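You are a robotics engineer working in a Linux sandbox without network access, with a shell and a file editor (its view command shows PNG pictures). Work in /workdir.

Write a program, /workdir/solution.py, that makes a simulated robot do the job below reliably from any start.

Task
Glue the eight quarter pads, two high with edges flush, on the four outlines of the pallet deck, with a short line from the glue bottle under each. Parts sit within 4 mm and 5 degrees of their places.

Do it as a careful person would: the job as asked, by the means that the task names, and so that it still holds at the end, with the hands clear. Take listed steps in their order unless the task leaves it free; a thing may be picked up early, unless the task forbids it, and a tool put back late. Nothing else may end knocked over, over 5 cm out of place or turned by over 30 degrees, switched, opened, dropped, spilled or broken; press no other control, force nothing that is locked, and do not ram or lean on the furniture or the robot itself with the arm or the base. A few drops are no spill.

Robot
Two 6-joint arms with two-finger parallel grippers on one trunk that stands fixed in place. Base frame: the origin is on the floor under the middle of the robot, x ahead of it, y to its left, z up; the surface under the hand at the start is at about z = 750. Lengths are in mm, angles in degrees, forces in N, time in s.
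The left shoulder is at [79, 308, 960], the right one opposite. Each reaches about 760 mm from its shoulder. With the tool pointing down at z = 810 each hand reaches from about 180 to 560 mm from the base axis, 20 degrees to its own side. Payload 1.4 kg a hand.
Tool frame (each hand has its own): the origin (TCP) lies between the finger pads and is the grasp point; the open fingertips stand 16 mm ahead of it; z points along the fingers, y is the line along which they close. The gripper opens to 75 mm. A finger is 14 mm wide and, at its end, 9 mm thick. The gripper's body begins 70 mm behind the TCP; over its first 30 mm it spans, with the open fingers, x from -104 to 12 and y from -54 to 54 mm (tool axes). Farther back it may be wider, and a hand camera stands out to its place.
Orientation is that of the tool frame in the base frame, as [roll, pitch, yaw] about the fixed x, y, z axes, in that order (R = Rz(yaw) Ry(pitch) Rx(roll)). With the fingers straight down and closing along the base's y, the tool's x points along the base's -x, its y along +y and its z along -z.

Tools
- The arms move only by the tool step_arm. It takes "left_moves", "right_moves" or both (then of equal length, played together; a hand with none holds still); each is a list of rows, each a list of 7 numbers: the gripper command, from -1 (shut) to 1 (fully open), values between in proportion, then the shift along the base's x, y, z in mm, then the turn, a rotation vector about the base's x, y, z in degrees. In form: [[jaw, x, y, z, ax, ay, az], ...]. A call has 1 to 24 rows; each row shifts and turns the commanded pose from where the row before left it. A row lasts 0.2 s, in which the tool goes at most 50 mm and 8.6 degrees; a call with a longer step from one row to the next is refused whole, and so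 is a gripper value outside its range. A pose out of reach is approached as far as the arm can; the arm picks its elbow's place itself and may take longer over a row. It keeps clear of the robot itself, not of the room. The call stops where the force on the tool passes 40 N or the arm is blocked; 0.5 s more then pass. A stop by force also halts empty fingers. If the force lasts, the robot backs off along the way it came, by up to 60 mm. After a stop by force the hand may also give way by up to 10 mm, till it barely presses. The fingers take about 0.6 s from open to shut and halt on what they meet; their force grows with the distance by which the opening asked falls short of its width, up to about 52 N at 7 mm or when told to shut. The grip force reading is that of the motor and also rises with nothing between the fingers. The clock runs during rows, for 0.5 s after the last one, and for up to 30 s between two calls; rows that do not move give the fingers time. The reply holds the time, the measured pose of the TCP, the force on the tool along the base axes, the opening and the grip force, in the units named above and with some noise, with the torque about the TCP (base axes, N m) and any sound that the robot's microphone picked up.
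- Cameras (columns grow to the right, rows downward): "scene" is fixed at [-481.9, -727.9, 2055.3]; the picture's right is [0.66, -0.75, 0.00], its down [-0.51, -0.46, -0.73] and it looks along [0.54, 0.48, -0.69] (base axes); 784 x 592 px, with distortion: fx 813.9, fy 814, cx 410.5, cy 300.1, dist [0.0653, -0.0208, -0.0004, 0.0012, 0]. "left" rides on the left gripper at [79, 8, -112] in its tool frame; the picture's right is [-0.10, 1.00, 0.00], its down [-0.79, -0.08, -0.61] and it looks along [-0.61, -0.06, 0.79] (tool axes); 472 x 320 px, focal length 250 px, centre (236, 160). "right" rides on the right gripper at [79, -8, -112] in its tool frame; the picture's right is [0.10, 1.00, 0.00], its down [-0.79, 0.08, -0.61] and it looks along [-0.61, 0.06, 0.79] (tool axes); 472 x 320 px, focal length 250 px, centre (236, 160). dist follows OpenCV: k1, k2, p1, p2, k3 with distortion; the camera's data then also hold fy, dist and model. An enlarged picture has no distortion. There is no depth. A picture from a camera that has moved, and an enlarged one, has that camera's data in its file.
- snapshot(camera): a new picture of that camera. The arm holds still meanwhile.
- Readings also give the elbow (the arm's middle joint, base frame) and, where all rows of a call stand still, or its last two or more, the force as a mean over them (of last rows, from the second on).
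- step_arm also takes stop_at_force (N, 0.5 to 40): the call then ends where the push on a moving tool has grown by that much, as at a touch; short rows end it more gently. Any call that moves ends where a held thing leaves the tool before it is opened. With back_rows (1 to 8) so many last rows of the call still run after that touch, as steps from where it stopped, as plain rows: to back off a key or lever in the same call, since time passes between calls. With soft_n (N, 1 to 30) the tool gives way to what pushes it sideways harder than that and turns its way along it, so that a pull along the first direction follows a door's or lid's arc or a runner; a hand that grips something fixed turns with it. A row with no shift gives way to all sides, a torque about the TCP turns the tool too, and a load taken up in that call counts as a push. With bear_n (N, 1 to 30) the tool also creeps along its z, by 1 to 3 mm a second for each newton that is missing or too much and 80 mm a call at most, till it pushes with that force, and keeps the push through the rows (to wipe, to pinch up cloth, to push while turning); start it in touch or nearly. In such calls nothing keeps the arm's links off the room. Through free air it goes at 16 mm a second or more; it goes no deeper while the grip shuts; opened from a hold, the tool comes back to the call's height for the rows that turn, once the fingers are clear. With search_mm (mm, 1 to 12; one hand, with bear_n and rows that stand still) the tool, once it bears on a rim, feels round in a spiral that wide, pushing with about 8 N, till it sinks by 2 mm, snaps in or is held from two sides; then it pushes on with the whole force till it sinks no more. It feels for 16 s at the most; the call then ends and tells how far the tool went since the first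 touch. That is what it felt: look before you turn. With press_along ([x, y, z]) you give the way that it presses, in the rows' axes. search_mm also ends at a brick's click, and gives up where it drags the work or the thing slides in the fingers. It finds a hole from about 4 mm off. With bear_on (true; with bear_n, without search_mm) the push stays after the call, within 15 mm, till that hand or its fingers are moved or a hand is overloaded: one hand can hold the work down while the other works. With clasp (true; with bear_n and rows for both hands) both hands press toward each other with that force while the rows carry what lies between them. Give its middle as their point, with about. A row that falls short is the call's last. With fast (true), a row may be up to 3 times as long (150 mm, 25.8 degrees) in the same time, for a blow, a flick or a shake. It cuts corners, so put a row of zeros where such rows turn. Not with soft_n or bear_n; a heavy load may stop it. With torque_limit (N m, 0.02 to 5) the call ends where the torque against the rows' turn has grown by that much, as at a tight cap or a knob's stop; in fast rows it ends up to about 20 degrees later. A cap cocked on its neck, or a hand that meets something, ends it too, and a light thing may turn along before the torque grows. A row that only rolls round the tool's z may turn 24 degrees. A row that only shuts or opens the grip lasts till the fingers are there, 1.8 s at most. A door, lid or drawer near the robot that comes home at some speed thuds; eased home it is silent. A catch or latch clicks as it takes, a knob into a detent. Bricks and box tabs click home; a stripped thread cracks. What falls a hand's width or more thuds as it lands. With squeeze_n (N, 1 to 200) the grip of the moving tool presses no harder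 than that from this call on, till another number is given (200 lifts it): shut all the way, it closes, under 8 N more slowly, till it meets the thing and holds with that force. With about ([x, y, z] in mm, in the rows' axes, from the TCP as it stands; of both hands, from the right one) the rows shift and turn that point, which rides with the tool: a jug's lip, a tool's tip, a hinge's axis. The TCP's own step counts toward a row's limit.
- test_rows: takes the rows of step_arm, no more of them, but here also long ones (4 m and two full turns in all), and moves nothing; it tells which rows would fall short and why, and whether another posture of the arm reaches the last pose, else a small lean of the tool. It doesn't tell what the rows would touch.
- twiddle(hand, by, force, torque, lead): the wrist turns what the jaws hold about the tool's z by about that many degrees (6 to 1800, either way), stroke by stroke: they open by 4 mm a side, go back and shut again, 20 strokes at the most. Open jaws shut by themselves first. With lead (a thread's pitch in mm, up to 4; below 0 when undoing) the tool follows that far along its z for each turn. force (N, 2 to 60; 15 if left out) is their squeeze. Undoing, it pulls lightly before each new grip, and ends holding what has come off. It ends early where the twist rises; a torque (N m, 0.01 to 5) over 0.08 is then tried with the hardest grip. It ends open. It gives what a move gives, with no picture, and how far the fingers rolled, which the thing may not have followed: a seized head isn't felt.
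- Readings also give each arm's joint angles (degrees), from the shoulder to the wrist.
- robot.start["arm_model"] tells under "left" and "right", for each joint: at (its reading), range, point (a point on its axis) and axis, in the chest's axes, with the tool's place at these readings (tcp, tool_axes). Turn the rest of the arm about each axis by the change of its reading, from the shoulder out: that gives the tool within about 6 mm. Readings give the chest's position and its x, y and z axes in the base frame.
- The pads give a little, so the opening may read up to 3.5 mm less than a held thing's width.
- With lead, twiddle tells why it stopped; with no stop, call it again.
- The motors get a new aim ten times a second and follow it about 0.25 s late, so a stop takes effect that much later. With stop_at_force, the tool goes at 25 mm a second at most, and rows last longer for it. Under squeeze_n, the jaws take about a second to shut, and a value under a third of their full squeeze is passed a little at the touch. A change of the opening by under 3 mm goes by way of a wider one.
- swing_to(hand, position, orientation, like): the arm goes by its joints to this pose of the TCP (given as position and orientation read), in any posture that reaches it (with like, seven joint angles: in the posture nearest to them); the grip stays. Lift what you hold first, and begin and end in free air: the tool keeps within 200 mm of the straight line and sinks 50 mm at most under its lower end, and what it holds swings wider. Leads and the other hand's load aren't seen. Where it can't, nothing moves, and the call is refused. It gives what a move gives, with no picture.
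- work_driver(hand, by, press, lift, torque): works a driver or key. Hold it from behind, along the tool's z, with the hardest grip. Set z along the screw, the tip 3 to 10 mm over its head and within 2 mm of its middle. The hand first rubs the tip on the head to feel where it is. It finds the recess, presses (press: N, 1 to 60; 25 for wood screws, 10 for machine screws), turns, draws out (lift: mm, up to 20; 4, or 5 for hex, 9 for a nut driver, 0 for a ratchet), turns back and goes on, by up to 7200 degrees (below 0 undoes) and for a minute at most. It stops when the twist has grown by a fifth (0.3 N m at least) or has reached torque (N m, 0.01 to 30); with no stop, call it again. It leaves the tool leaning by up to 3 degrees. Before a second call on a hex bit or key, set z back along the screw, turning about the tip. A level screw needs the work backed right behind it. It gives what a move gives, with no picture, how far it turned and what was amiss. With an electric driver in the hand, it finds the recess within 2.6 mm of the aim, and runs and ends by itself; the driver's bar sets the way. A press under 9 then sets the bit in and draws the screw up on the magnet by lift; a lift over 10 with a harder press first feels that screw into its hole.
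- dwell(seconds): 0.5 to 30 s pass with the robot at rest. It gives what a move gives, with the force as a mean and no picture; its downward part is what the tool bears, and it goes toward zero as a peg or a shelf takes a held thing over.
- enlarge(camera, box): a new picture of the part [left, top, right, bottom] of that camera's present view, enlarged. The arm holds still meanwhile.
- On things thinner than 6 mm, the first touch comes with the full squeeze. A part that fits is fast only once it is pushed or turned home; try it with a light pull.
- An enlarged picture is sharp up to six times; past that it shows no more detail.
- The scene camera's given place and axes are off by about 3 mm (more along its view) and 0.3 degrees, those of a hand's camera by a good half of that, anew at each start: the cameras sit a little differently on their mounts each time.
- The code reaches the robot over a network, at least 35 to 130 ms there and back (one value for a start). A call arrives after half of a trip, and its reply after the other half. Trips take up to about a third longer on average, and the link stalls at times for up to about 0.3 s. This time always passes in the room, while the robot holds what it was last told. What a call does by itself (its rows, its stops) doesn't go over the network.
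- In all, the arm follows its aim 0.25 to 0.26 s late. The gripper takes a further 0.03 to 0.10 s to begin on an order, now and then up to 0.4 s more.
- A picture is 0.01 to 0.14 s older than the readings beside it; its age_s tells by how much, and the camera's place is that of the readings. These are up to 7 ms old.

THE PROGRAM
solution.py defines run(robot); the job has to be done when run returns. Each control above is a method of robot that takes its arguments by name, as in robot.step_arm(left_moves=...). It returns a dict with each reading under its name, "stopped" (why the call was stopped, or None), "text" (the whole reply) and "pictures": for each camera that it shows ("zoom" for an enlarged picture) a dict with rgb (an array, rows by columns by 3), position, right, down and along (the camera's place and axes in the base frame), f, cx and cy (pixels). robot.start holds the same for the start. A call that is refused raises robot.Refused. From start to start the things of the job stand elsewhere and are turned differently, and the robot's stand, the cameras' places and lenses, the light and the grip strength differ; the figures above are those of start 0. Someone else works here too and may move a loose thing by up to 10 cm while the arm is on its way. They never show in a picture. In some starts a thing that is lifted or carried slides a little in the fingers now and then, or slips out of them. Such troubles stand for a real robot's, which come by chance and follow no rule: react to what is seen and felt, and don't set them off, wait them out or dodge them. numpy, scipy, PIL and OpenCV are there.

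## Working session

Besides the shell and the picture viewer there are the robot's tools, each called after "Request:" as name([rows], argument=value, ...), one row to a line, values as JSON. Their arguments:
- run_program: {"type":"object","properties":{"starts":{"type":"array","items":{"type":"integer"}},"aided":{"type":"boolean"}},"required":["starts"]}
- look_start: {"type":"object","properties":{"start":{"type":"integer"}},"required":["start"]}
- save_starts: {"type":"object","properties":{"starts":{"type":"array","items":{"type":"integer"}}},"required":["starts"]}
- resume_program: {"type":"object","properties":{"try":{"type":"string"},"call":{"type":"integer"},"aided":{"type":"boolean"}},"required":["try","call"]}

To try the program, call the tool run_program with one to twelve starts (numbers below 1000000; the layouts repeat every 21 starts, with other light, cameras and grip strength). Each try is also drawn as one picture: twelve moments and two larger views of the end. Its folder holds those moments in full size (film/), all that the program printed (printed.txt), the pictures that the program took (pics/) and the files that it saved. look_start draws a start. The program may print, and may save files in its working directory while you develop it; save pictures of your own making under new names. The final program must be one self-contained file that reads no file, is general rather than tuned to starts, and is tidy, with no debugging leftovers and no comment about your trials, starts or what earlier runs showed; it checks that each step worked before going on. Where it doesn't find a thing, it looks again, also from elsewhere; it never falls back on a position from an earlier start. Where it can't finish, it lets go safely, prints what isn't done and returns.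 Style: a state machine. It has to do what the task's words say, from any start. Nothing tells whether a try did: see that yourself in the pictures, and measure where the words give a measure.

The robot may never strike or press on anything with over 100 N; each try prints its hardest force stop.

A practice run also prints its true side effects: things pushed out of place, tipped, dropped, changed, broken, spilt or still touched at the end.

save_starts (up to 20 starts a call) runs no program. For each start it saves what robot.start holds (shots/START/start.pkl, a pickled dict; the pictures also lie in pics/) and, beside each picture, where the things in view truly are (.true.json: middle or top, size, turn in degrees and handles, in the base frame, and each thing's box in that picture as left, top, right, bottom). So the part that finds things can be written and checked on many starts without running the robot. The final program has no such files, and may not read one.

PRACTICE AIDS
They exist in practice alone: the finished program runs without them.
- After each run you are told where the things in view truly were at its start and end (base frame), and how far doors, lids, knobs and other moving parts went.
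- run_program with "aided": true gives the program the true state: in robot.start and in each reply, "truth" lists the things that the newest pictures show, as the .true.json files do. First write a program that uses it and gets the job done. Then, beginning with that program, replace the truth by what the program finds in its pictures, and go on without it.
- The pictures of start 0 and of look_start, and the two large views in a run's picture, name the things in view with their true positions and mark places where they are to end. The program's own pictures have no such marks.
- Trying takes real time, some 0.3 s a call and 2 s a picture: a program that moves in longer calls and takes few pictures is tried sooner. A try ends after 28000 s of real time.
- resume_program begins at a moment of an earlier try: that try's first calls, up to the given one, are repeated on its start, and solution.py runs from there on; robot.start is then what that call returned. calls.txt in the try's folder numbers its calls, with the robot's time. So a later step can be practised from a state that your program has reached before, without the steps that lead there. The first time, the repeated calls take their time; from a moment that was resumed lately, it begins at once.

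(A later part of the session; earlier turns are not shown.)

```bash
cd /workdir; cat src/50_job*
```

```text
# --------------------------------------------------------------------------------------- the job

WET = 210.0          # seconds for which a line of glue is trusted to be wet
GRABS = 4.0          # seconds on the glue after which a pad can't be lifted off again
SETTING = 6.0        # seconds for which a laid pad is held still
GLUE_PRESS, GLUE_SPEED = 6.0, 2.2
LOW_HOVER, LAST_HOVER = 9.0, 3.5
LOOKOUTS = ((-290, -30), (-290, 190), (-70, 210), (290, 200), (290, -30))    # in the deck's frame
MOST_STEPS, MOST_TROUBLES, MOST_SURVEYS, MOST_SEARCHES, MOST_TOUCHES, MOST_HAULS = 300, 25, 3, 3, 6, 4
LEVEL_PART = np.array([1, 1, 0, 0, 0, 1])     # of a twist


@dataclass
class Landing:
    """A pad on its way down to its place."""
    goal: np.ndarray     # in the deck's frame
    deck: np.ndarray     # as last seen from over the place
    bias: np.ndarray     # what is added to the goal, for the way the pad drifts as it comes down
    error: np.ndarray = None
    touches: int = 0
    down: bool = False   # whether it may rest on the glue


class Job:
    """The state machine. Each state is a method that returns the next state, or None at the end."""

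    def __init__(self, robot):
        self.arms = [Arm(robot, "left"), Arm(robot, "right")]
        self.arm = self.arms[0]      # the one at work
        self.bench = None
        self.calibrated = False
        self.sightings = []
        self.postures = {}           # while calibrating: the joint angles each arm has looked from
        self.task = None             # the Move, Pull or Gluing under way
        self.gluing = None           # the last Gluing
        self.landing = None
        self.fallen = []             # where a pad was lost, once for each try left to get it back
        self.lookouts_used = []
        self.surveys = self.hauls = 0
        self.state = self.find_deck

    def run(self):
        troubles = 0
        for _ in range(MOST_STEPS):
            try:
                self.state = self.state()
            except Trouble as trouble:
                print(f"{self.state.__name__}: {trouble}")
                self.arm.mishaps.append(self.arm.pose)
                troubles += 1
                self.state = self.recover if troubles < MOST_TROUBLES else None
            if self.state is None:
                break
        self.withdraw()

    # -- helpers

    @property
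    def now(self):
        return max(arm.reply["time_s"] for arm in self.arms)

    def park(self, arm):
        if norm(arm.pose[:3, 3] - arm.rest[:3, 3]) > 40:
            arm.travel(arm.rest, self.bench.airways())

    def use(self, arm):
        """Put an arm to work, with the other one out of its way."""
        for other in self.arms:
            if other is not arm:
                self.park(other)
        self.arm = arm
        return arm

    def look_at(self, target, arms=None, spans=(270, 330, 400, 480), tilts=LOOK_TILTS, afresh=False):
        """A picture of a place by the handiest arm; `afresh`, from where none was taken yet."""
        choices = []
        for arm in arms or [arm for arm in self.bench.arms if not arm.holding]:
            poses, joints, cost = self.bench.viewpoints(arm, target, spans, tilts)
            cost = cost + 0.06 * norm(joints - arm.q, axis=1) + 8 * (arm is not self.arm)
            for used in self.lookouts_used if afresh else ():
                cost += 40 * np.exp(-norm(step_between(poses, used[None]) * [1, 1, 1, 2, 2, 2], axis=1) / 90)
            choices += [(c, arm, pose) for c, pose in zip(cost, poses)]
        if not choices:
            raise Trouble("no place to look from")
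        _, arm, pose = min(choices, key=lambda choice: choice[0])
        self.lookouts_used.append(pose)
        self.use(arm).travel(pose, self.bench.airways())
        return arm.look()

    def add_sighting(self, view, guesses):
        """Calibrate with one more picture of the bare deck; returns whether the picture shows it."""
        for guess in guesses:
            fit = fit_deck(view, guess)
            if fit:
                deck = self.bench.deck if self.sightings else levelled(fit.pose, DECK_TOP)
                seen = inv(view.camera) @ fit.pose
                self.sightings.append(Sighting(self.arm, view.reading, self.arm.rising, seen, inv(fit.information)))
                self.bench.deck = calibrate(self.arms, self.sightings, deck)
                return True
        return False

    def gauge_bottle(self):
        """Measure how the bottle sits in the fingers; returns whether that is still a good hold."""
        arm = self.arm
        view = arm.look_at_hold()
        fit = fit_held_bottle(view, view.tool @ arm.in_hand)
        if fit:
            arm.in_hand = inv(view.tool) @ fit.pose
        slid = step_between(self.gluing.grip, inv(arm.in_hand))
        return bool(fit) and norm(slid[:3]) < 14 and norm(slid[3:]) < 8

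    def held_shape(self, view):
        return shape_of(Solid(view.tool @ self.arm.in_hand, PAD + 1))

    def aim(self):
        """The tool's pose that lays the held pad on its place."""
        return self.arm.tool_for(self.landing.deck @ self.landing.goal @ twist(self.landing.bias))

    def sight_landing(self, *doubts):
        """Measure how far the held pad is from its place; returns whether the deck could be made out."""
        arm, landing = self.arm, self.landing
        view = arm.look_at_hold()
        pad = follow_slide(view, view.tool @ arm.in_hand)
        arm.in_hand = inv(view.tool) @ pad
        deck = self.bench.sight(view, self.task.spot, landing.deck, [self.held_shape(view)], doubts)
        if deck is not None:
            landing.deck = deck
        landing.error = untwist(inv(landing.deck @ landing.goal) @ pad)
        return deck is not None

    def is_wet(self, spot):
        return self.now - spot.glued_at < WET

    # -- states: getting to know the bench

    def find_deck(self):
        """Look round, and take a second look at whatever might be the deck."""
        self.sightings, self.postures = [], {}
        for bearing in (15.0, 50.0, -20.0, -55.0):
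            guesses = [turn(Z, bearing) @ flat(440.0, 0.0, DECK_TOP, -90.0)]
            for _ in range(2):
                if guesses:
                    self.bench = Bench(guesses[0], self.arms)
                    view = self.look_at(guesses[0], spans=(360, 400, 450), afresh=True)
                    guesses = deck_candidates(view)
                    if self.add_sighting(view, guesses):
                        self.bench = Bench(self.bench.deck, [arm for arm in self.arms if apart(arm.motors.stand, self.bench.deck) < 670])
                        return self.calibrate
        print("The pallet deck is nowhere to be seen.")
        return None

    def calibrate(self):
        bench = self.bench
        for arm in sorted(bench.arms, key=lambda arm: arm is not self.arm):
            poses, joints, _ = bench.viewpoints(arm, bench.deck, (310, 350, 400))
            tried = self.postures.setdefault(arm, [arm.q])
            while len(poses) and sum(s.arm is arm for s in self.sightings) < 7 and len(tried) < 12:
                best = np.min([norm((joints - q) * [1, 1, 1, 1, 1, 0.5], axis=1) for q in tried], 0).argmax()
                tried.append(joints[best])
                self.use(arm).travel(poses[best], self.bench.airways())
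                view = arm.look()
                self.add_sighting(view, [bench.deck, *deck_candidates(view)[:1]])
        arms = [arm for arm in bench.arms if sum(s.arm is arm for s in self.sightings) >= 3]
        if not arms:
            self.sightings = []
            raise Trouble("the deck was seen too seldom")
        self.bench, self.calibrated = Bench(bench.deck, arms), True
        return self.survey

    def survey(self):
        bench = self.bench
        self.surveys += 1
        targets = [bench.frame @ shift(x, y, 2 * PAD[Z]) for x, y in LOOKOUTS]
        if bench.bottle is None:
            targets.insert(0, bench.frame @ shift(0.0, 130.0, 100.0))
        while targets and not self.all_found():
            view = self.look_at(targets.pop(0), spans=(330, 400, 480), afresh=self.surveys > 1)
            if bench.bottle is None:
                fit = find_bottle(view, bench.frame)
                bench.bottle = fit and shift(*fit.pose[:2, 3], HOLDER_FLOOR)
            bench.note(view)
            targets.sort(key=lambda target: apart(target, self.arm.pose))
        for pad in [pad for pad in bench.loose if pad not in bench.sure_pads()]:
            bench.note(self.look_at(raised(pad.pose, PAD[Z]), afresh=True))
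        bench.loose = bench.sure_pads()
        return self.plan

    def all_found(self):
        return self.bench.bottle is not None and len(self.bench.sure_pads()) >= len(self.bench.openings())

    # -- states: choosing what to do

    def plan(self):
        bench = self.bench
        if self.fallen:
            return self.seek_pad
        wet = sorted(filter(self.is_wet, bench.spots), key=lambda spot: spot.glued_at)
        self.task = bench.next_task(wet) if bench.openings() else None
        if self.all_found():
            self.surveys = 0
        elif self.surveys < MOST_SURVEYS and not (isinstance(self.task, Move) and self.task.spot):
            return self.survey
        if isinstance(self.task, Haul) and self.hauls == MOST_HAULS:
            return None
        if bench.bearer and not self.task:
            self.use(bench.bearer)
            return self.return_bottle
        return {Move: self.pick, Pull: self.pull, Gluing: self.take_bottle, Haul: self.haul_deck}.get(type(self.task))

    # -- states: the pads

    def pull(self):
        bench, pad = self.bench, self.task.pad
        planned = pad.pose
        bench.note(self.look_at(raised(pad.pose, PAD[Z]), [self.task.arm]))
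        if pad not in bench.loose or apart(pad.pose, planned) > 12:
            return self.plan
        arm, before = self.use(self.task.arm), nearer_end(pad.pose, planned)
        start = before @ inv(planned) @ self.task.start
        pad.tried += (start,)
        arm.jaw = 0.0
        arm.travel(raised(start, 30.0), self.bench.airways())
        arm.settle(raised(start, 30.0), 2.0)
        fit = fit_pad(arm.look(), before, (8, 8, 4, 0.3, 0.3, 5), (20, 12, 8, 5, 3, 2.5), least=28)
        if fit and apart(fit.pose, before) < 20:
            start = shift(*(fit.pose @ inv(before) @ start - start)[:3, 3]) @ start
            arm.line(raised(start, 26.0), speed=8.0)
            arm.settle(raised(start, 26.0), 2.0)
        end = self.task.end @ inv(self.task.start) @ start
        press = dict(push=(0, 0, -self.task.force), at=(0, 0, FINGERTIP))
        arm.line(start, speed=8.0, **press)
        arm.line(end, speed=6.0, **press)
        arm.line(raised(arm.pose, 40.0))
        arm.jaw = OPEN
        pad.pose, pad.seen_from = shift(*self.task.way * self.task.length) @ before, np.inf
        bench.note(self.look_at(raised(pad.pose, PAD[Z]), [arm]))
        if apart(pad.pose, before) > 4:
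            pad.tried = ()
        return self.plan

    def pick(self):
        bench, move = self.bench, self.task
        arm, pad, start = self.use(move.arm), move.pad, move.start
        arm.jaw = (LAYING if move.spot else FETCHING).opening
        arm.travel(raised(start @ move.grip, PICK_HOVER), self.bench.airways())
        view = arm.look()
        fit = fit_pad(view, start, reaches=(20, 12, 8, 5, 3, 2.5))
        bench.note(view)
        if not fit:
            pad.hits, pad.seen_from, pad.tried = 0, np.inf, (*pad.tried, start @ move.grip)
            return self.plan
        if apart(fit.pose, start) > 15:
            return self.plan
        if pad not in bench.loose:
            bench.loose.append(pad)
        pad.pose = start = levelled(fit.pose, fit.pose[Z, 3])
        goal = start @ move.grip
        pad.tried += (goal,)
        if not np.isfinite(arm.effort(goal[None], arm.jaw - 4, bench.solids(but=pad))[0]):
            return self.plan
        arm.approach(goal)
        if pad_has_gone(arm.look(), start):
            arm.line(raised(goal, PICK_HOVER))
            return self.plan
        arm.descend(goal)
        arm.take_hold("pad", start, 2.5 if move.spot else 15.0)
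        bench.loose.remove(pad)
        arm.line(raised(goal, PICK_HOVER))
        return self.gauge_pad if move.spot else self.set_down

    def gauge_pad(self):
        """Measure how the pad sits in the fingers; its edges show best over the bare bench."""
        arm = self.arm
        hover = raised(arm.taken_from @ self.task.grip, PICK_HOVER)
        if apart(arm.pose, hover) > 20:
            arm.travel(hover, self.bench.airways())
        arm.centre_hold()
        view = arm.look_at_hold()
        fit = fit_held_pad(view, view.tool @ arm.in_hand)
        if not fit:
            raise Trouble("can't make out the pad in the fingers")
        arm.in_hand = inv(view.tool) @ fit.pose
        return self.bring_pad

    def set_down(self):
        arm, bench, goal = self.arm, self.bench, self.task.goal
        arm.travel(raised(arm.tool_for(goal), PICK_HOVER), self.bench.airways())
        view = arm.look_at_hold()
        bench.note(view, [self.held_shape(view)])
        if distance(apply(goal, rim(PAD, 20.0)[0]), bench.solids()).min() < 6:
            raise Trouble("the place for the pad is taken")
        arm.line(raised(arm.tool_for(goal), LOW_HOVER))
        arm.line(raised(arm.tool_for(goal), -1.0), speed=5.0, push=(0, 0, -1))
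        pad = Loose(levelled(arm.pose @ arm.in_hand, goal[Z, 3]), 400.0, 2)
        arm.let_go(OPEN)
        bench.loose.append(pad)
        arm.line(raised(arm.pose, PICK_HOVER))
        bench.note(arm.look())
        return self.plan

    def bring_pad(self):
        """Carry the pad to just above its place, which on another pad is halfway to that one's edges."""
        arm, spot, goal = self.arm, self.task.spot, self.task.goal
        if spot.pads:
            goal = goal @ twist(0.5 * LEVEL_PART * untwist(inv(goal) @ nearer_end(spot.pads[-1], goal)))
        self.landing = Landing(goal, self.bench.deck, np.zeros(6))
        arm.travel(raised(self.aim(), LAY_HOVER), self.bench.airways())
        if not self.sight_landing(LEVEL, ROUGH):
            arm.line(raised(self.aim(), LAY_HOVER + 25))
            if not self.sight_landing(LEVEL, ROUGH):
                raise Trouble("the deck isn't where it was")
        arm.line(arm.above(self.aim(), LOW_HOVER), speed=12.0)
        self.sight_landing(KNOWN, LEVEL)
        arm.line_up(self.aim(), LOW_HOVER, 1.2)
        return self.lower_pad

    def lower_pad(self):
        """Touch the pad down; if it is off its place, lift it again before the glue grabs."""
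        arm, landing, spot = self.arm, self.landing, self.task.spot
        arm.line_up(self.aim(), LAST_HOVER, 0.8)
        self.sight_landing(KNOWN, LEVEL)
        arm.line_up(self.aim(), LAST_HOVER, 0.5)
        began, landing.down = self.now, True
        arm.touch_down(self.aim())
        self.sight_landing(KNOWN, LEVEL)
        misfit = max(apart(landing.goal @ twist(landing.error), place) for place in [spot.place, *spot.pads])
        good = misfit < 2.1 + 0.3 * landing.touches and abs(landing.error[5]) < 2.5
        landing.touches += 1
        if good or landing.touches == MOST_TOUCHES or self.now - began > GRABS:
            return self.fix_pad
        arm.lift_off(LAST_HOVER + 2)
        landing.down = False
        landing.bias -= 0.3 * landing.error * LEVEL_PART
        return self.lower_pad

    def fix_pad(self):
        arm, landing = self.arm, self.landing
        arm.wait(2.0)
        arm.press(2.0)
        arm.wait(SETTING)
        self.task.spot.add(landing.goal @ twist(landing.error * LEVEL_PART))
        self.landing = None
        arm.let_go(LAYING.opening)
        arm.line(raised(arm.pose, PICK_HOVER))
        return self.check_pad

    def check_pad(self):
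        """See that the pad has stayed where it was laid."""
        bench, spot = self.bench, self.task.spot
        for attempt in range(3):
            view = self.look_at(bench.deck @ spot.surface(), tilts=LOOK_TILTS[1:], afresh=True) if attempt else self.arm.look()
            deck = bench.sight(view, spot, bench.deck)
            if deck is not None and pad_lies_at(view, deck @ spot.pads[-1], bench.clear_above(view, len(spot.pads))):
                return self.plan
        if (glue_on(view, bench.deck @ spot.surface(len(spot.pads) - 1)) > 1).sum() >= 30:
            spot.pads.pop()
        raise Trouble("the pad isn't to be seen where it was laid")

    def seek_pad(self):
        """Look for a pad that has slipped out of the fingers. It may lie on the deck, or lean on something."""
        bench, near = self.bench, levelled(self.fallen.pop(), DECK_TOP)
        views = [self.look_at(near, afresh=True) for _ in range(3)]
        pose = find_fallen_pad(views, near, bench.supports())
        if pose is None:
            return self.plan
        for spot in filter(self.is_wet, bench.spots):
            line = apply(bench.deck @ spot.surface(), np.linspace((-LINE / 2, 0, 0), (LINE / 2, 0, 0), 7))
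            if (distance(line, [Solid(pose, PAD)]) < 3).sum() > 1:
                return self.keep_stuck_pad(spot, pose)
        if pose[Z, 3] < TABLE + PAD[Z] + 4:
            self.fallen = []
            bench.loose.append(Loose(levelled(pose, TABLE + PAD[Z]), 400.0, 2))
            return self.plan
        self.task = bench.rescue(pose)
        if not self.task:
            print("A pad has fallen where no hand can get at it.")
        return self.task and self.take_up_pad

    def keep_stuck_pad(self, spot, pose):
        """A pad that has fallen on glue can't be moved any more; it counts as laid if it is near its place."""
        place = raised(spot.surface(), PAD[Z])
        error = untwist(inv(place) @ nearer_end(inv(self.bench.deck) @ pose, place))
        print(f"A pad has fallen on the glue and sticks {norm(error[:2]):.0f} mm and {abs(error[5]):.0f} degrees off its place.")
        if norm(error[:2]) > 8 or norm(error[3:]) > 14:
            return None
        spot.add(place @ twist(error * LEVEL_PART))
        self.task, self.fallen = self.task._replace(spot=spot), []
        return self.check_pad

    def take_up_pad(self):
        move = self.task
        arm, goal = self.use(move.arm), move.start @ move.grip
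        over = move.start @ raised(move.grip, 40.0)
        arm.jaw = OPEN
        arm.travel(over, self.bench.airways() + [Solid(move.start, PAD)])
        arm.settle(over, 2.0)
        arm.descend(goal)
        arm.take_hold("pad", move.start, 15.0)
        arm.line(raised(goal, PICK_HOVER))
        self.fallen = []
        return self.set_down

    # -- states: the deck

    def haul_deck(self):
        """Lift the deck's far edge over the jig's stops, and draw the deck out from under the shelf."""
        bench, haul = self.bench, self.task
        arm = self.use(haul.arm)
        self.hauls += 1
        arm.jaw = LAYING.opening
        arm.travel(raised(bench.deck @ haul.grip, PICK_HOVER), bench.airways())
        deck = bench.sight(arm.look(), haul.spot, bench.deck)
        if deck is None:
            return self.locate_deck
        arm.approach(deck @ haul.grip)
        arm.descend(deck @ haul.grip)
        arm.take_hold("deck", bench.deck)
        for pose in (bench.deck, haul.goal):
            arm.line(arm.tool_for(propped(pose, PROPPED + 3.0, 3.0)), speed=5.0)
            arm.settle(arm.tool_for(propped(pose, PROPPED + 3.0, 3.0)), 1.5)
        aim = goal = arm.tool_for(haul.goal)
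        for _ in range(4):
            arm.line(aim, speed=3.0, push=(0, 0, -LOADS["deck"].weight))
            if apart(arm.pose, goal) < 3:
                break
            aim = shift(*np.clip(step_between(arm.pose, goal)[:2], -4, 4)) @ aim
        return self.locate_deck

    def locate_deck(self):
        """Let go of the deck and see where it lies."""
        arm, bench = self.arm, self.bench
        if arm.holding:
            bench.deck = arm.pose @ arm.in_hand
            arm.let_go(LAYING.opening)
            arm.line(raised(arm.pose, PICK_HOVER))
        seen, home = 0, levelled(bench.frame, DECK_TOP)
        on_the_way = home @ twist(np.linspace(0, 1, 6)[:, None] * untwist(inv(home) @ self.task.goal))
        for _ in range(5):
            view = self.look_at(bench.deck, afresh=True)
            seen += bench.find_deck_again(view, *(([bench.deck], ROUGH) if seen else ([bench.deck, *on_the_way], LOST)))
            if seen == 3:
                return self.plan
        raise Trouble("the deck can't be made out")

    # -- states: the glue

    def take_bottle(self):
        bench, plan = self.bench, self.task
        self.gluing = plan
        arm, standoff = self.use(plan.arm), plan.grip @ shift(z=-BOTTLE_STANDOFF)
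        arm.jaw = OPEN
        arm.travel(plan.take @ standoff, self.bench.airways())
        fit = fit_bottle(arm.look(), plan.take, reaches=(20, 12, 8, 5, 3, 2.5), share=0.6)
        if not fit:
            bench.bottle = None
            raise Trouble("the bottle isn't where it was")
        take = flat(*fit.pose[:2, 3], HOLDER_FLOOR, heading(plan.take[:3, X]))
        bench.bottle = take
        arm.line(take @ standoff, take @ plan.grip, speed=14.0)
        arm.settle(take @ plan.grip, 2.0)
        arm.take_hold("bottle", take)
        arm.line(raised(arm.pose, BOTTLE_HOVER), speed=10.0)
        if not self.gauge_bottle():
            raise Trouble("the bottle doesn't sit right in the fingers")
        return self.draw_lines if plan.strokes else self.plan

    def draw_lines(self):
        arm, plan = self.arm, self.task

        def tool(tip, height):
            pose = raised(tip, height) @ plan.grip
            return shift(*(raised(tip, height) - pose @ arm.in_hand)[:3, 3]) @ pose

        for spot, start, end in plan.strokes:
            arm.travel(tool(start, GLUE_HOVER), self.bench.airways())
            if not self.gauge_bottle():
                break
            arm.line(tool(start, 5.0), speed=10.0)
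            arm.settle(tool(start, 5.0), 1.5)
            press = dict(push=(0, 0, -GLUE_PRESS - min(spot.strokes, 2)), at=arm.in_hand[:3, 3])
            spot.strokes += 1
            spot.drawn_at = self.now
            arm.line(tool(start, -2.0), tool(end, -2.0), speed=GLUE_SPEED, **press)
            arm.line(tool(end, GLUE_HOVER), speed=10.0)
        return self.return_bottle

    def return_bottle(self):
        arm, home = self.arm, self.bench.bottle
        arm.travel(raised(arm.tool_for(home), BOTTLE_HOVER), self.bench.airways())
        self.gauge_bottle()
        arm.settle(raised(arm.tool_for(home), BOTTLE_HOVER), 2.5)
        for offset in ((0, 0), (0, 6), (0, -6), (6, 0), (-6, 0)):
            goal = shift(*offset) @ arm.tool_for(home)
            arm.line(raised(goal, 40.0), speed=10.0)
            arm.settle(raised(goal, 40.0), 2.0)
            arm.line(goal, speed=7.0, push=(0, 0, -1.5))
            self.gauge_bottle()
            tip = arm.pose @ arm.in_hand
            if abs(tip[Z, 3] - HOLDER_FLOOR + 2) < 9 and apart(tip, home) < 18:
                break
        else:
            raise Trouble("the bottle doesn't go down into its holder")
        arm.let_go(OPEN)
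        arm.line(arm.pose @ shift(z=-BOTTLE_STANDOFF), speed=14.0)
        if not fit_bottle(arm.look(), home, (6, 6, 3, 3, 3, 0), (12, 8, 5, 3, 2.5), 0.6):
            self.bench.bottle = None
            raise Trouble("the bottle doesn't stand in its holder")
        return self.inspect_glue

    def inspect_glue(self):
        bench = self.bench
        unchecked = [spot for spot in bench.spots if spot.drawn_at]
        for attempt in range(7):
            if unchecked:
                unchecked.append(unchecked.pop(0))
                view = self.look_at(bench.deck @ unchecked[0].surface(), afresh=attempt > 3)
                deck = bench.sight(view, unchecked[0], bench.deck)
                for spot in list(unchecked) if deck is not None else ():
                    mask = bench.clear_above(view, len(spot.pads))
                    if view.shows(apply(deck @ spot.surface(), rim((38, 18), 8.0)[0]), mask).all():
                        white = glue_on(view, deck @ spot.surface())
                        if (white - spot.white * (spot.strokes <= 3) > 1).sum() >= 30:
                            spot.glued_at = spot.drawn_at
                        spot.white, spot.drawn_at = white, None
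                        unchecked.remove(spot)
        return self.plan

    # -- states: after trouble, and at the end

    def recover(self):
        arm = self.arm
        arm.wait(0.5)
        if arm.holding and arm.opening < 35:
            self.fallen = [arm.pose @ arm.in_hand] * MOST_SEARCHES * (arm.holding == "pad")
            arm.holding = arm.in_hand = None
        if arm.holding == "deck":
            return self.locate_deck
        landing, self.landing = self.landing, None
        if landing and landing.down and arm.holding:
            self.landing = landing
            return self.fix_pad
        if not arm.holding:
            arm.grip(max(arm.jaw, LAYING.opening))
        if arm.pose[Z, 3] < 950:
            arm.line(raised(arm.pose, float(np.clip(900 - arm.pose[Z, 3], 10, 60))), speed=10.0)
        if not self.calibrated:
            return self.calibrate if self.sightings else self.find_deck
        if arm.holding == "bottle":
            return self.return_bottle
        if arm.holding == "pad":
            self.task = self.bench.putting_aside(arm, inv(arm.in_hand))
            return self.set_down if self.task else None
        return self.plan

    def withdraw(self):
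        """Put back whatever is still held, and take the hands away."""
        for arm in sorted(self.arms, key=lambda arm: arm is not self.arm):
            try:
                if arm.holding in ("pad", "bottle"):
                    goal = arm.tool_for(arm.taken_from)
                    self.use(arm).travel(raised(goal, BOTTLE_HOVER), self.bench.airways())
                    arm.line(goal, speed=7.0, push=(0, 0, -1))
                if arm.holding:
                    arm.let_go(OPEN)
                    arm.line(arm.pose @ shift(z=-BOTTLE_STANDOFF), speed=14.0)
                self.park(arm)
            except Trouble as trouble:
                print(f"withdraw: {trouble}")
        self.arm.wait(15)
        left = len(self.bench.openings())
        print(f"Not done: {left} of the eight pads aren't glued on." if left else "All eight pads are glued on.")


def run(robot):
    Job(robot).run()
```

```bash
cd /workdir; cat src/10_base.py src/30_arm.py
```

```text
"""Glue eight quarter pads, two high and flush, on the four outlines of the pallet deck.

The job is a state machine (class Job, at the end). Lengths are in mm and angles in degrees.
Poses are 4 x 4 matrices in the base frame; most helpers also take stacks of them.
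"""
import re
from collections import namedtuple
from dataclasses import dataclass
from functools import partial
from itertools import product

import cv2
import numpy as np
from numpy.linalg import inv, norm
from scipy.optimize import least_squares, linear_sum_assignment
from scipy.spatial.transform import Rotation

# ------------------------------------------------------------------------------------ the things

TABLE = 750.0
PAD = np.array([50.0, 26.5, 15.0])          # half sizes; a pad's frame lies in its middle
LINER = 1.2                                 # the thickness of its top and bottom sheets
DECK = np.array([150.0, 100.0, 7.5])        # half sizes; the deck's frame lies on its top
DECK_TOP = 773.0
PROPPED = 4.4                               # the deck's slope with its far part on the jig's stops
OUTLINES = [(x, y) for y in (61.5, -61.5) for x in (-88.0, 88.0)]
OUTLINE = (51.5, 28.0)                      # half sizes, to the middle of the printed line
BOTTLE_RADIUS = 21.0                        # the bottle's frame lies at its tip, which points down
BOTTLE_LENGTH = 142.0
LABEL = (78.0, 128.0)                       # the black band, measured from the tip
BOTTLE_GRIP = 88.0                          # where the fingers take it, near its weight's middle
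HOLDER_FLOOR, HOLDER_RIM = 768.0, 821.0
BENCH = ((-425.0, 470.0), (-150.0, 380.0))  # the free work top round the deck, in the deck's frame


class Trouble(Exception):
    """A step didn't work as it should."""


# -------------------------------------------------------------------------------------- geometry

X, Y, Z = 0, 1, 2


def shift(x=0.0, y=0.0, z=0.0):
    offset = np.stack(np.broadcast_arrays(x, y, z), -1)
    pose = np.tile(np.eye(4), offset.shape[:-1] + (1, 1))
    pose[..., :3, 3] = offset
    return pose


def turn(axis, degrees):
    angle = np.radians(degrees)
    pose = np.tile(np.eye(4), np.shape(angle) + (1, 1))
    i, j = (axis + 1) % 3, (axis + 2) % 3
    pose[..., i, i] = pose[..., j, j] = np.cos(angle)
    pose[..., j, i], pose[..., i, j] = np.sin(angle), -np.sin(angle)
    return pose


def twist(step):
    """The pose for a shift and a rotation vector (six numbers)."""
    step = np.asarray(step, float)
    pose = shift(*step[..., :3].T)
    pose[..., :3, :3] = Rotation.from_rotvec(step[..., 3:], degrees=True).as_matrix()
    return pose


def untwist(pose):
    rotation = Rotation.from_matrix(pose[..., :3, :3]).as_rotvec(degrees=True)
    return np.concatenate([pose[..., :3, 3], rotation], -1)


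def step_between(a, b):
    """The shift and the turn, along the base axes, that lead from one pose to another."""
    step = untwist(b @ inv(a))
    step[..., :3] = b[..., :3, 3] - a[..., :3, 3]
    return step


def apply(pose, points):
    return np.asarray(points) @ np.swapaxes(pose[..., :3, :3], -1, -2) + pose[..., None, :3, 3]


def flat(x, y, z, yaw=0.0):
    return shift(x, y, z) @ turn(Z, yaw)


def heading(vector):
    return np.degrees(np.arctan2(vector[..., 1], vector[..., 0]))


def levelled(pose, z):
    return flat(pose[0, 3], pose[1, 3], z, heading(pose[:3, 0]))


def apart(a, b):
    """The distance between two poses as seen from above."""
    return norm(a[..., :2, 3] - b[..., :2, 3], axis=-1)


def likeness(poses, others):
    """For each pose: 1 for each of the others that it equals, and less for one that it is near to."""
    return sum(np.exp(-norm((poses - other)[..., :3, :] * [90, 90, 90, 1], axis=(-2, -1)) / 35) for other in others)


def raised(pose, by):
    return shift(z=by) @ pose


def combinations(*values):
    return np.array(list(product(*values)), float).T


def pointing(tilt):
    """Fingers down and leaning towards +x by tilt, with the camera on the -x side."""
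    return turn(Y, 180.0 - np.asarray(tilt))


# An upright solid in its own frame: a box of half sizes `half`, its sides rounded out by `radius`.
Solid = namedtuple("Solid", "pose half radius", defaults=(0.0,))


def block(frame, xs, ys, zs):
    low, high = np.array([xs, ys, zs], float).T
    return Solid(frame @ shift(*(low + high) / 2), (high - low) / 2)


def column(place, radius, bottom, top):
    middle = shift(place[0, 3], place[1, 3], (bottom + top) / 2)
    return Solid(middle, np.array([0.0, 0.0, (top - bottom) / 2]), radius)


def distance(points, solids):
    """The signed distance from each point to the nearest of the solids."""
    def outside(a, b):
        return np.hypot(np.maximum(a, 0), np.maximum(b, 0)) + np.minimum(np.maximum(a, b), 0)

    nearest = np.full(points.shape[:-1], np.inf)
    for pose, half, radius in solids:
        d = np.abs((points - pose[:3, 3]) @ pose[:3, :3]) - half
        nearest = np.minimum(nearest, outside(outside(d[..., 0], d[..., 1]) - radius, d[..., 2]))
    return nearest


def rim(half, spacing, gap=0.0):
    """Points along the sides of a rectangle at z = 0, and their outward normals."""
    points, normals = [], []
    for axis, sign in product((X, Y), (-1, 1)):
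        length = half[1 - axis] - gap
        for along in np.linspace(-length, length, int(2 * length / spacing) + 1):
            normals.append(sign * np.eye(3)[axis])
            points.append(normals[-1] * half[axis] + np.eye(3)[1 - axis] * along)
    return np.array(points), np.array(normals)


# ------------------------------------------------------------------------------------ kinematics

UPPER_ARM, FOREARM, FOREARM_BEND = 264.0, np.hypot(245, 60), np.degrees(np.arctan2(60, 245))
WRIST_TO_TCP = shift(44.0, 0.0, 166.3)
LONGEST_SPAN = 513.5        # from shoulder to forearm's end; the elbow is never quite straight
JOINT_RANGE = np.array([[-148, -88, FOREARM_BEND + 12, -86, 3, -117], [173, 118, 173, 86, 177, 117]])
JOINT_STIFFNESS = np.array([80, 80, 80, 10, 10, 10.0])      # N m per radian
JOINT_FRICTION = np.array([0.24, 0.72, 0.52, 0.46, 0.28, 0.38])   # as a lag in degrees
FINGERTIP = 16.0
SHELF = block(np.eye(4), (-78, 161), (-431, 431), (802, 864))    # the robot's own shoulder plate


def finger(sign, opening):
    """The corners of one finger's cross-sections, in the tool frame."""
    sections = ((FINGERTIP, -7, 7, 9), (0, -17, 7, 9), (-22, -39, 9, 13),
                (-42, -65, 10, 19), (-49, -93, 11, 21), (-70, -93, 12, 27))
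    return np.array([(x, sign * (opening / 2 + y), z)
                     for z, back, front, thick in sections for x in (back, front) for y in (0, thick)])


class Chain:
    """The kinematics of one arm (side 1: left, -1: right), whose stand may be a little off."""

    def __init__(self, side, stand_error=np.zeros(6)):
        self.side = side
        self.stand = shift(60.0, 300.0 * side, 960.0) @ twist(stand_error)

    def links(self, q):
        """The frames of shoulder, elbow, forearm's end, wrist and tool."""
        q = np.moveaxis(np.asarray(q), -1, 0)
        shoulder = self.stand @ turn(Z, -self.side * q[0]) @ shift(20.0)
        elbow = shoulder @ turn(Y, q[1]) @ shift(z=UPPER_ARM)
        forearm = elbow @ turn(Y, q[2] - 90) @ shift(245.0, 0.0, 60.0)
        wrist = forearm @ turn(Y, q[3] - 90) @ shift(z=-74.0)
        hand = wrist @ turn(X, self.side * (q[4] - 90)) @ turn(Z, self.side * q[5]) @ turn(Y, 180.0)
        return shoulder, elbow, forearm, wrist, hand @ WRIST_TO_TCP

    def forward(self, q):
        return self.links(q)[-1]

    def inverse(self, pose):
        """The joint angles for a tool pose; out of reach, the arm is stretched towards it."""
        def corner(a, b, opposite):
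            return np.degrees(np.arccos(np.clip((a * a + b * b - opposite ** 2) / (2 * a * b), -1, 1)))

        hand = inv(self.stand) @ pose @ inv(WRIST_TO_TCP)
        wrist = hand[..., :3, 3]
        swing = heading(wrist)
        r = turn(Z, -swing) @ hand @ turn(Y, 180.0)
        pitch = np.arctan2(r[..., 0, 2], r[..., 2, 2])
        lean = -np.degrees(np.arcsin(np.clip(r[..., 1, 2], -1, 1)))
        spin = np.degrees(np.arctan2(r[..., 1, 0], r[..., 1, 1]))
        out = norm(wrist[..., :2], axis=-1) - 20 + 74 * np.sin(pitch)
        up = wrist[..., 2] + 74 * np.cos(pitch)
        span = np.minimum(np.hypot(out, up), LONGEST_SPAN)
        shoulder = np.degrees(np.arctan2(out, up)) - corner(UPPER_ARM, span, FOREARM)
        elbow = 180 - corner(UPPER_ARM, FOREARM, span) + FOREARM_BEND
        nod = np.degrees(pitch) - shoulder - elbow + 180
        return np.stack([-self.side * swing, shoulder, elbow, nod, 90 + self.side * lean, self.side * spin], -1)

    def weight_moments(self, q):
        """How hard the arm's own weight bears on each joint, in rough units."""
        frames = self.links(q)
        r = [(frame[..., :3, 3] * frames[0][..., :3, 0]).sum(-1) / 100 for frame in frames]
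        masses = [((r[0] + r[1]) / 2, 1.4), ((r[1] + r[2]) / 2, 1.0), (r[3], 0.8), ((r[3] + r[4]) / 2, 0.7)]
        moments = [sum((at - r[j]) * mass for at, mass in masses[j:]) for j in range(3)]
        sideways = 0.6 * self.side * (frames[4][..., :3, 2] * frames[0][..., :3, 1]).sum(-1)
        return np.stack([0 * sideways, *moments, sideways, 0 * sideways], -1)

    def give(self, q, force, point):
        """How far the joints give way when the hand exerts a force at a point of the tool frame."""
        places = apply(self.forward(q[:, None] + np.vstack([np.zeros(6), 0.01 * np.eye(6)])), [point])[:, :, 0]
        levers = (places[:, 1:] - places[:, :1]) / np.radians(0.01) / 1000
        return np.degrees(levers @ np.asarray(force, float) / JOINT_STIFFNESS)

    def guard_gap(self, q, opening):
        """How far the fingers are from where the robot, which goes by its motors, shuns its own shelf."""
        sections = np.reshape([finger(sign, opening) for sign in (-1, 1)], (2, -1, 4, 3))
        points = np.linspace(sections[:, :-1], sections[:, 1:], 3).reshape(-1, 3)
        points[points[:, X] > 0, X] *= 0.6
        return distance(apply(self.forward(q), points), [SHELF]).min(-1) - 7.5

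    def clearance(self, q, opening, solids, load=None):
        """The gap between the solids and balls that cover the arm, its hand and what that holds."""
        shoulder, elbow, forearm, wrist, tool = self.links(q)
        hand = [(*point, 1.5) for sign in (-1, 1) for point in finger(sign, opening)]
        hand += [(x, y, -87, 21) for x in (-88, -60, -32, -4) for y in (-45, -15, 15, 45)]
        hand += [(-44, 0, -128, 42), (-44, 0, -166, 42), (40, 0, -115, 16), (84, 0, -119, 29)]
        hand = np.array(hand, float) if load is None else np.vstack([hand, load])
        centres = np.concatenate([apply(tool, hand[:, :3]), apply(wrist, [(55, 0, 0)]), apply(elbow, [(0, 0, 0)]),
                                  apply(forearm, [(0, 0, 0), (-70, 0, 0), (-140, 0, 0)])], -2)
        upper_arm = np.linspace(raised(shoulder, -90.0)[..., :3, 3], elbow[..., :3, 3], 8, axis=-2)
        camera = apply(tool, [(84, 0, -119)])
        camera_gap = np.minimum(norm(upper_arm - camera, axis=-1).min(-1) - 104, camera[..., 0, Z] - 26 - TABLE)
        return np.minimum((distance(centres, solids) - np.r_[hand[:, 3], 44, 50, 45, 40, 40]).min(-1), camera_gap)


# ------------------------------------------------------------------------------------------ arms

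OPEN = 75.0
SHOULDER = np.eye(6)[1]
ROW_GRAIN = np.repeat([0.1, 0.01], 3)      # the robot rounds the numbers of a row to these
# A thing to hold: balls that cover it and its weight's middle (in its own frame), and how to grip it.
Load = namedtuple("Load", "balls weight middle width squeeze")
LOADS = {
    "pad": Load(np.array([(x, y, 0, 15) for x in (-38, -13, 13, 38) for y in (-14, 14)]), 0.2, (0, 0, 0), 53.0, 30.0),
    "bottle": Load(np.array([(0, 0, 9, 9), (0, 0, 24, 16), *[(0, 0, z, 23) for z in range(45, 126, 20)]]),
                   1.7, (0, 0, 80), 42.0, 200.0),
    "deck": Load(np.zeros((0, 4)), 2.2, (0, 0, 0), 53.0, 45.0),
}
Sighting = namedtuple("Sighting", "arm reading rising deck doubt")   # the deck in the camera's frame


class Arm:
    """One arm. The poses given to it and by it are true ones, as far as it is calibrated."""

    # Its errors: the joints' zeros, their sag and their play, the camera's mount, the arm's stand.
    USUAL = np.r_[[0] * 6, 0, 0.04, 0, 0.1, 0.2, 0, 0.12, [0.05] * 5, [0] * 12]
    DOUBT = np.r_[1.0, 1.0, 1.0, 2.5, 1.5, 2.5, 0.01, 0.04, 0.04, 0.3, 0.3, 0.01, [0.05] * 6,
                  [2.0] * 3, [0.2] * 3, 4.0, 4.0, 2.0, 0.6, 0.6, 0.01]

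    def __init__(self, robot, hand):
        self.robot, self.hand = robot, hand
        self.side = 1 if hand == "left" else -1
        self.motors = self.chain = Chain(self.side)
        self.errors = self.USUAL.copy()
        self.reply = robot.start
        self.aim = self.read_pose()
        self.mount = inv(self.aim) @ camera_pose(robot.start["pictures"][hand])
        self.adrift = False                  # whether the robot has changed that aim by itself
        self.lead = np.zeros(6)              # what the joints' aims need beyond their friction
        self.rising = np.zeros(6, int)       # the way each joint went last
        self.slack = np.zeros(6)             # how much of its friction each joint's aim has taken up
        self.jaw = OPEN
        self.holding = None                  # a key of LOADS
        self.in_hand = None                  # its pose in the tool frame
        self.taken_from = None               # its pose before it was lifted
        self.mishaps = []                    # the poses at which something went wrong
        self.rest = self.motors.stand @ turn(Z, 60.0 * self.side) @ shift(250.0, 0.0, 60.0) @ pointing(20.0)

    # -- readings

    def read_pose(self):
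        pose = shift(*self.reply[f"{self.hand}_position"])
        pose[:3, :3] = Rotation.from_euler("xyz", self.reply[f"{self.hand}_orientation"], degrees=True).as_matrix()
        return pose

    def deviation(self, reading, rising, errors):
        """What to add to the motors' readings to get the true joint angles."""
        return errors[:6] + errors[6:12] * self.motors.weight_moments(reading) - errors[12:18] * (2 * rising - 1)

    def tool_and_camera(self, reading, rising, errors):
        tool = Chain(self.side, errors[24:]).forward(reading + self.deviation(reading, rising, errors))
        return tool, tool @ self.mount @ twist(errors[18:24])

    @property
    def q(self):
        reading = self.motors.inverse(self.read_pose())
        return reading + self.deviation(reading, self.rising, self.errors)

    @property
    def pose(self):
        return self.chain.forward(self.q)

    @property
    def limits(self):
        return JOINT_RANGE + self.errors[:6]

    @property
    def opening(self):
        return self.reply[f"{self.hand}_gripper_width"]

    @property
    def borne(self):
        """The upward force on the tool."""
        return self.reply[f"{self.hand}_force"][Z]

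    def look(self):
        picture = self.robot.snapshot(camera=self.hand)["pictures"][self.hand]
        reading = self.motors.inverse(self.read_pose())
        tool, camera = self.tool_and_camera(reading, self.rising, self.errors)
        body = shape_of(block(np.eye(4), (-104, 12), (-54, 54), (-100, -70)))
        fingers = [apply(tool, finger(sign, self.opening)) for sign in (-1, 1)]
        view = View(picture, camera, [apply(tool, body), shape_of(SHELF)], fingers)
        view.reading, view.tool = reading, tool
        return view

    def effort(self, poses, opening, solids):
        """A cost for each pose that grows near the joints' limits and the solids; inf where it can't be."""
        q = self.chain.inverse(poses)
        margin = np.minimum(q - self.limits[0], self.limits[1] - q).min(-1)
        cost = np.full(margin.shape, np.inf)
        within = margin > 3
        if within.any():
            q = q[within]
            room = self.chain.clearance(q, opening, solids)
            near = (poses[within][:, X, 3] < 320) & (room > 0)
            room[near] = np.minimum(room[near], self.motors.guard_gap(q[near] - self.errors[:6], min(opening, 56)))
            strain = 30 * np.exp(-margin[within] / 7) + 40 * np.exp((JOINT_RANGE[0, 2] - q[:, 2]) / 12)
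            cost[within] = np.where(room > 0, 25 * np.exp(-np.abs(room) / 5) + strain, np.inf)
        return cost + 30 * likeness(poses, self.mishaps)

    # -- motion

    def send(self, steps, **options):
        """Play the steps; long ones are split into rows."""
        parts = np.maximum(norm(steps[:, :3], axis=1) / 49, norm(steps[:, 3:], axis=1) / 8.4).astype(int) + 1
        gone = np.round(np.cumsum(np.repeat(steps / parts[:, None], parts, 0), 0) / ROW_GRAIN)
        rows = [[2 * self.jaw / OPEN - 1, *row] for row in (np.diff(gone, axis=0, prepend=0) * ROW_GRAIN).tolist()]
        while rows:
            try:
                self.reply = self.robot.step_arm(**{f"{self.hand}_moves": rows[:24]}, **options)
            except self.robot.Refused as refusal:
                raise Trouble(f"a move was refused: {refusal}") from None
            if self.reply["stopped"]:
                self.aim, self.adrift = self.read_pose(), True
                raise Trouble(f"the {self.hand} arm was stopped: {self.reply['stopped']}")
            short = re.search(r"out of reach.*?row (\d+).*?short by ([\d.]+) mm and ([\d.]+)", self.reply["text"])
            played = int(short[1]) if short else 24      # a row that falls short is a call's last
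            for row in rows[:played]:
                self.move_aim(row[1:])
            if short:
                self.take_back(float(short[2]), float(short[3]))
            rows = rows[played:]

    def move_aim(self, step):
        turned = twist([0, 0, 0, *step[3:]]) @ self.aim
        turned[:3, 3] = self.aim[:3, 3] + step[:3]
        self.aim = turned

    def take_back(self, millimetres, degrees):
        """Where a row falls short by so much, the robot puts its aim back to what it can reach."""
        reached = self.motors.forward(self.motors.inverse(self.read_pose()) + self.slack + self.lead)
        step = step_between(self.aim, reached).reshape(2, 3)
        self.move_aim((step * np.minimum(1, np.c_[[millimetres, degrees]] / (norm(step, axis=1, keepdims=True) + 1e-9))).ravel())
        if millimetres > 12 or degrees > 8:
            raise Trouble(f"a pose is out of the {self.hand} arm's reach")

    def aim_at(self, angles):
        """Take the motors' aims through these joint angles, and give the arm time to get there."""
        poses = np.concatenate([self.aim[None], self.motors.forward(np.clip(angles, *JOINT_RANGE))])
        self.send(np.vstack([step_between(poses[:-1], poses[1:]), np.zeros((1, 6))]))

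    def paced(self, path, speed):
        """Joint angles along a path, one set for each row: `speed` mm a row, eased at both ends."""
        poses = self.chain.forward(path)
        steps = step_between(poses[:-1], poses[1:])
        turns = np.maximum(norm(steps[:, 3:], axis=1), np.abs(np.diff(path, axis=0)).max(1))
        cost = np.maximum(norm(steps[:, :3], axis=1) / speed, turns / min(7.5, speed / 4))
        gone = np.r_[0, np.cumsum(cost + 1e-9)]
        rows = np.arange(int(gone[-1]) + (3 if gone[-1] > 1 else 2))
        shares = np.cumsum(np.minimum(1, np.minimum((rows + 1) / 1.8, (len(rows) - rows) / 2.8)))
        return np.stack([np.interp(shares / shares[-1] * gone[-1], gone, joint) for joint in path.T], -1)

    def follow(self, path, speed, push=None, at=(0, 0, 0), free=False):
        """Go along a path of joint angles, with the aims led ahead by what friction and load take.
        `push` is the force to exert at the point `at` of the tool frame, where the move touches.
        A wide miss at the end of a `free` path means that the robot has held its aim back unsaid."""
        rows, last = self.paced(path, speed), self.q
        rising = []
        for q in rows:
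            moves = np.abs(q - last) > 0.03
            self.rising = np.where(moves, q > last, self.rising)
            last = np.where(moves, q, last)
            rising.append(self.rising)
        rising = np.array(rising)
        aims = rows - self.deviation(rows - self.errors[:6], rising, self.errors) + (2 * rising - 1) * JOINT_FRICTION
        if self.holding:
            load = LOADS[self.holding]
            aims += self.chain.give(rows, (0, 0, load.weight), apply(self.in_hand, [load.middle])[0])
        if push is not None:
            aims += self.chain.give(rows, push, at)
        self.slack = (2 * self.rising - 1) * JOINT_FRICTION
        self.aim_at(aims + self.lead)
        miss = rows[-1] - self.q
        if push is None and (self.adrift or free and np.abs(miss + self.lead).max() > 2):
            self.aim, self.adrift = self.motors.forward(aims[-1] + self.lead - miss), False
        elif push is None:
            self.lead = np.clip(self.lead + 0.7 * np.clip(miss, -0.8, 0.8), -1.6, 1.6)

    def line(self, *goals, speed=20.0, **contact):
        """Move the tool straight to one pose after the other."""
        shares = np.linspace(0, 1, 16)[:, None]
        poses = [a @ twist(shares * untwist(inv(a) @ b)) for a, b in zip((self.pose, *goals), goals)]
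        self.follow(np.clip(self.chain.inverse(np.concatenate(poses)), *self.limits), speed, **contact)

    def settle(self, goal, within):
        """Make up for what the last move fell short of its goal."""
        for _ in range(3):
            if norm(step_between(self.pose, goal)[:3]) > within:
                self.line(goal, speed=8.0)
        if apart(self.pose, goal) > 9:
            raise Trouble(f"the {self.hand} hand doesn't get to its place")

    def approach(self, goal):
        """Stop with the fingertips just above what they are to grip."""
        self.line(raised(goal, 32.0))
        self.settle(raised(goal, 32.0), 2.0)

    def descend(self, goal):
        """Bring the open fingers straight down round it."""
        self.line(goal, speed=10.0)
        if self.pose[Z, 3] > goal[Z, 3] + 8:
            raise Trouble("the fingers don't get down")
        self.settle(goal, 3.0)

    def dip(self, height):
        """The turn of the shoulder that lowers the tool by so much."""
        return np.degrees(height / (apart(self.pose, self.chain.stand) - 20))

    def above(self, goal, height):
        """The pose from which the shoulder alone lowers the tool to the goal."""
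        return self.chain.forward(self.chain.inverse(goal) - self.dip(height) * SHOULDER)

    def nudge(self, turns, share, steps=1):
        """Turn joints a little, taking up that share of their friction. A joint that is to stand
        still has its aim put in the middle of its friction, so that it doesn't creep."""
        slack = np.where(turns * self.slack > 0, self.slack, share * np.sign(turns) * JOINT_FRICTION)
        start = self.motors.inverse(self.aim) + slack - self.slack
        self.rising, self.slack = np.where(turns, turns > 0, self.rising), slack
        self.aim_at(start + np.linspace(1 / steps, 1, steps)[:, None] * turns)

    def trims(self, goal):
        """The turns of the shoulder and of the wrist that lead to a goal close by, and the wrist's share of the way."""
        joints, needs = np.eye(6)[[1, 3, 4, 5]], [X, Y, Z, 5]
        effects = step_between(self.pose[None], self.chain.forward(self.q + 0.01 * joints))[:, needs] / 0.01
        turns = np.linalg.solve(effects.T, step_between(self.pose, goal)[needs])
        return turns[0], turns[1:] @ joints[1:], norm(turns[1:] @ effects[1:])

    def line_up(self, goal, height, within):
        """Stop so high above a goal close by, where the shoulder alone would lower the tool to it."""
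        for attempt in range(8):
            drop, wrist, miss = self.trims(goal)
            drop -= self.dip(height)
            drop *= abs(drop) > self.dip(0.4 * height)
            if miss < within + 0.08 * attempt and not drop and not self.slack[[0, 2]].any():
                break
            if self.borne > 14:
                raise Trouble("the hand bears on something")
            wrist *= np.abs(wrist) > [0, 0, 0, 0.08, 0.12, 0.45]
            self.nudge(0.75 * wrist + 0.8 * drop * SHOULDER, 0.7)

    def touch_down(self, goal):
        """Lower the tool by the shoulder alone, till it is at the goal or gets no lower."""
        for _ in range(3):
            drop = self.trims(goal)[0]
            self.nudge((max(drop, 0.0) + self.dip(1.5)) * SHOULDER, 1.0, 2)
            if not self.dip(0.7) < self.trims(goal)[0] < drop - self.dip(0.4) and self.trims(goal)[0] < self.dip(2.5):
                break

    def lift_off(self, height):
        """Raise the tool so far from where it is, by the shoulder alone, however hard it bears down."""
        strain = self.motors.inverse(self.aim) - self.motors.inverse(self.read_pose()) - self.slack - self.lead
        self.nudge(-(self.dip(height) + max(strain @ SHOULDER, 0.0)) * SHOULDER, 1.0)

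    def press(self, force):
        """Bear straight down on what the tool touches."""
        self.aim_at(self.motors.inverse(self.aim) + self.chain.give(self.q[None], (0, 0, -force), (0, 0, 0)))

    def travel(self, goal, solids, speed=45.0):
        """Go to a pose by the lowest way that clears the solids."""
        start, end = self.q, np.clip(self.chain.inverse(goal), *self.limits)
        u = np.linspace(0, 1, 61)
        across = self.chain.forward(start + np.clip((u[:, None] - 0.12) / 0.76, 0, 1) * (end - start))
        arch = np.clip(np.minimum(u, 1 - u) / 0.22, 0, 1)
        least_lack, way, balls = np.inf, None, None
        if self.holding:
            balls = LOADS[self.holding].balls
            balls = np.c_[apply(self.in_hand, balls[:, :3]), balls[:, 3]]
        for height in (0, 25, 50, 80, 120, 170, 230):
            path = np.clip(self.chain.inverse(raised(across, height * arch)), *self.limits)
            room = self.chain.clearance(path, max(self.jaw, self.opening), solids, balls)
            lack = (np.minimum(14, np.minimum(room[0] + 80 * u, room[-1] + 80 * (1 - u)) - 1) - room).max()
            if lack < least_lack - 1:
                least_lack, way = lack, path
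            if lack <= 0:
                break
        if least_lack > 12:
            raise Trouble(f"no free way for the {self.hand} arm")
        self.follow(way, speed, free=True)
        if np.abs(self.q - way[-1]).max() > 2:
            self.line(goal)

    def grip(self, opening, squeeze=25.0):
        self.jaw = opening
        self.send(np.zeros((2, 6)), squeeze_n=squeeze)

    def take_hold(self, thing, pose, slack=2.5):
        """Shut the fingers on a thing, which is at that pose."""
        self.grip(0.0, LOADS[thing].squeeze)
        if not -5 < self.opening - LOADS[thing].width < slack:
            raise Trouble(f"the fingers shut to {self.opening:.0f} mm, not on the {thing}")
        self.holding, self.in_hand, self.taken_from = thing, inv(self.pose) @ pose, pose

    def centre_hold(self):
        """Take the held pad to lie midway between the fingers, and square to them."""
        across = self.in_hand[:3, Y]
        square = twist([0, 0, 0, *np.degrees(np.cross(across, [0, np.sign(across[Y]), 0]))]) @ self.in_hand
        self.in_hand = shift(y=-square[Y, 3]) @ square

    def look_at_hold(self):
        view = self.look()
        if self.opening < 35:
            raise Trouble(f"the {self.holding} has left the fingers")
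        return view

    def tool_for(self, pose):
        """The tool's pose that puts the held thing at that pose."""
        return pose @ inv(self.in_hand)

    def let_go(self, opening):
        if self.borne > 10:
            self.lift_off(0.0)
        self.holding = self.in_hand = None
        self.grip(opening)
        if self.opening < opening - 6:
            raise Trouble("the fingers don't open")

    def wait(self, seconds):
        self.reply = self.robot.dwell(seconds=float(np.clip(seconds, 0.5, 30)))


def calibrate(arms, sightings, deck):
    """Fit the arms' errors and the deck's pose to sightings of the deck; returns that pose."""
    arms = [arm for arm in arms if any(sighting.arm is arm for sighting in sightings)]
    floor = np.diag([0.5, 0.5, 0.4, 0.08, 0.08, 0.08]) ** 2

    def unpack(x):
        return deck @ flat(x[0], x[1], 0.0, x[2]), x[3:].reshape(len(arms), -1)

    def residuals(x):
        pose, scores = unpack(x)
        parts = [x[3:]]
        for arm, score in zip(arms, scores):
            readings, rising, seen, doubt = map(np.array, zip(*[s[1:] for s in sightings if s.arm is arm]))
            _, cameras = arm.tool_and_camera(readings, rising, Arm.USUAL + score * Arm.DOUBT)
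            error = untwist(inv(cameras @ seen) @ pose)
            error = np.linalg.solve(np.linalg.cholesky(doubt + floor), error[..., None]).ravel()
            parts.append(error / (1 + (error / 6) ** 2) ** 0.25)
        return np.concatenate(parts)

    start = np.r_[0, 0, 0, np.ravel([(arm.errors - Arm.USUAL) / Arm.DOUBT for arm in arms])]
    deck, scores = unpack(least_squares(residuals, start, ftol=1e-4).x)
    for arm, score in zip(arms, scores):
        arm.errors = Arm.USUAL + score * Arm.DOUBT
        arm.chain = Chain(arm.side, arm.errors[24:])
    return deck
```

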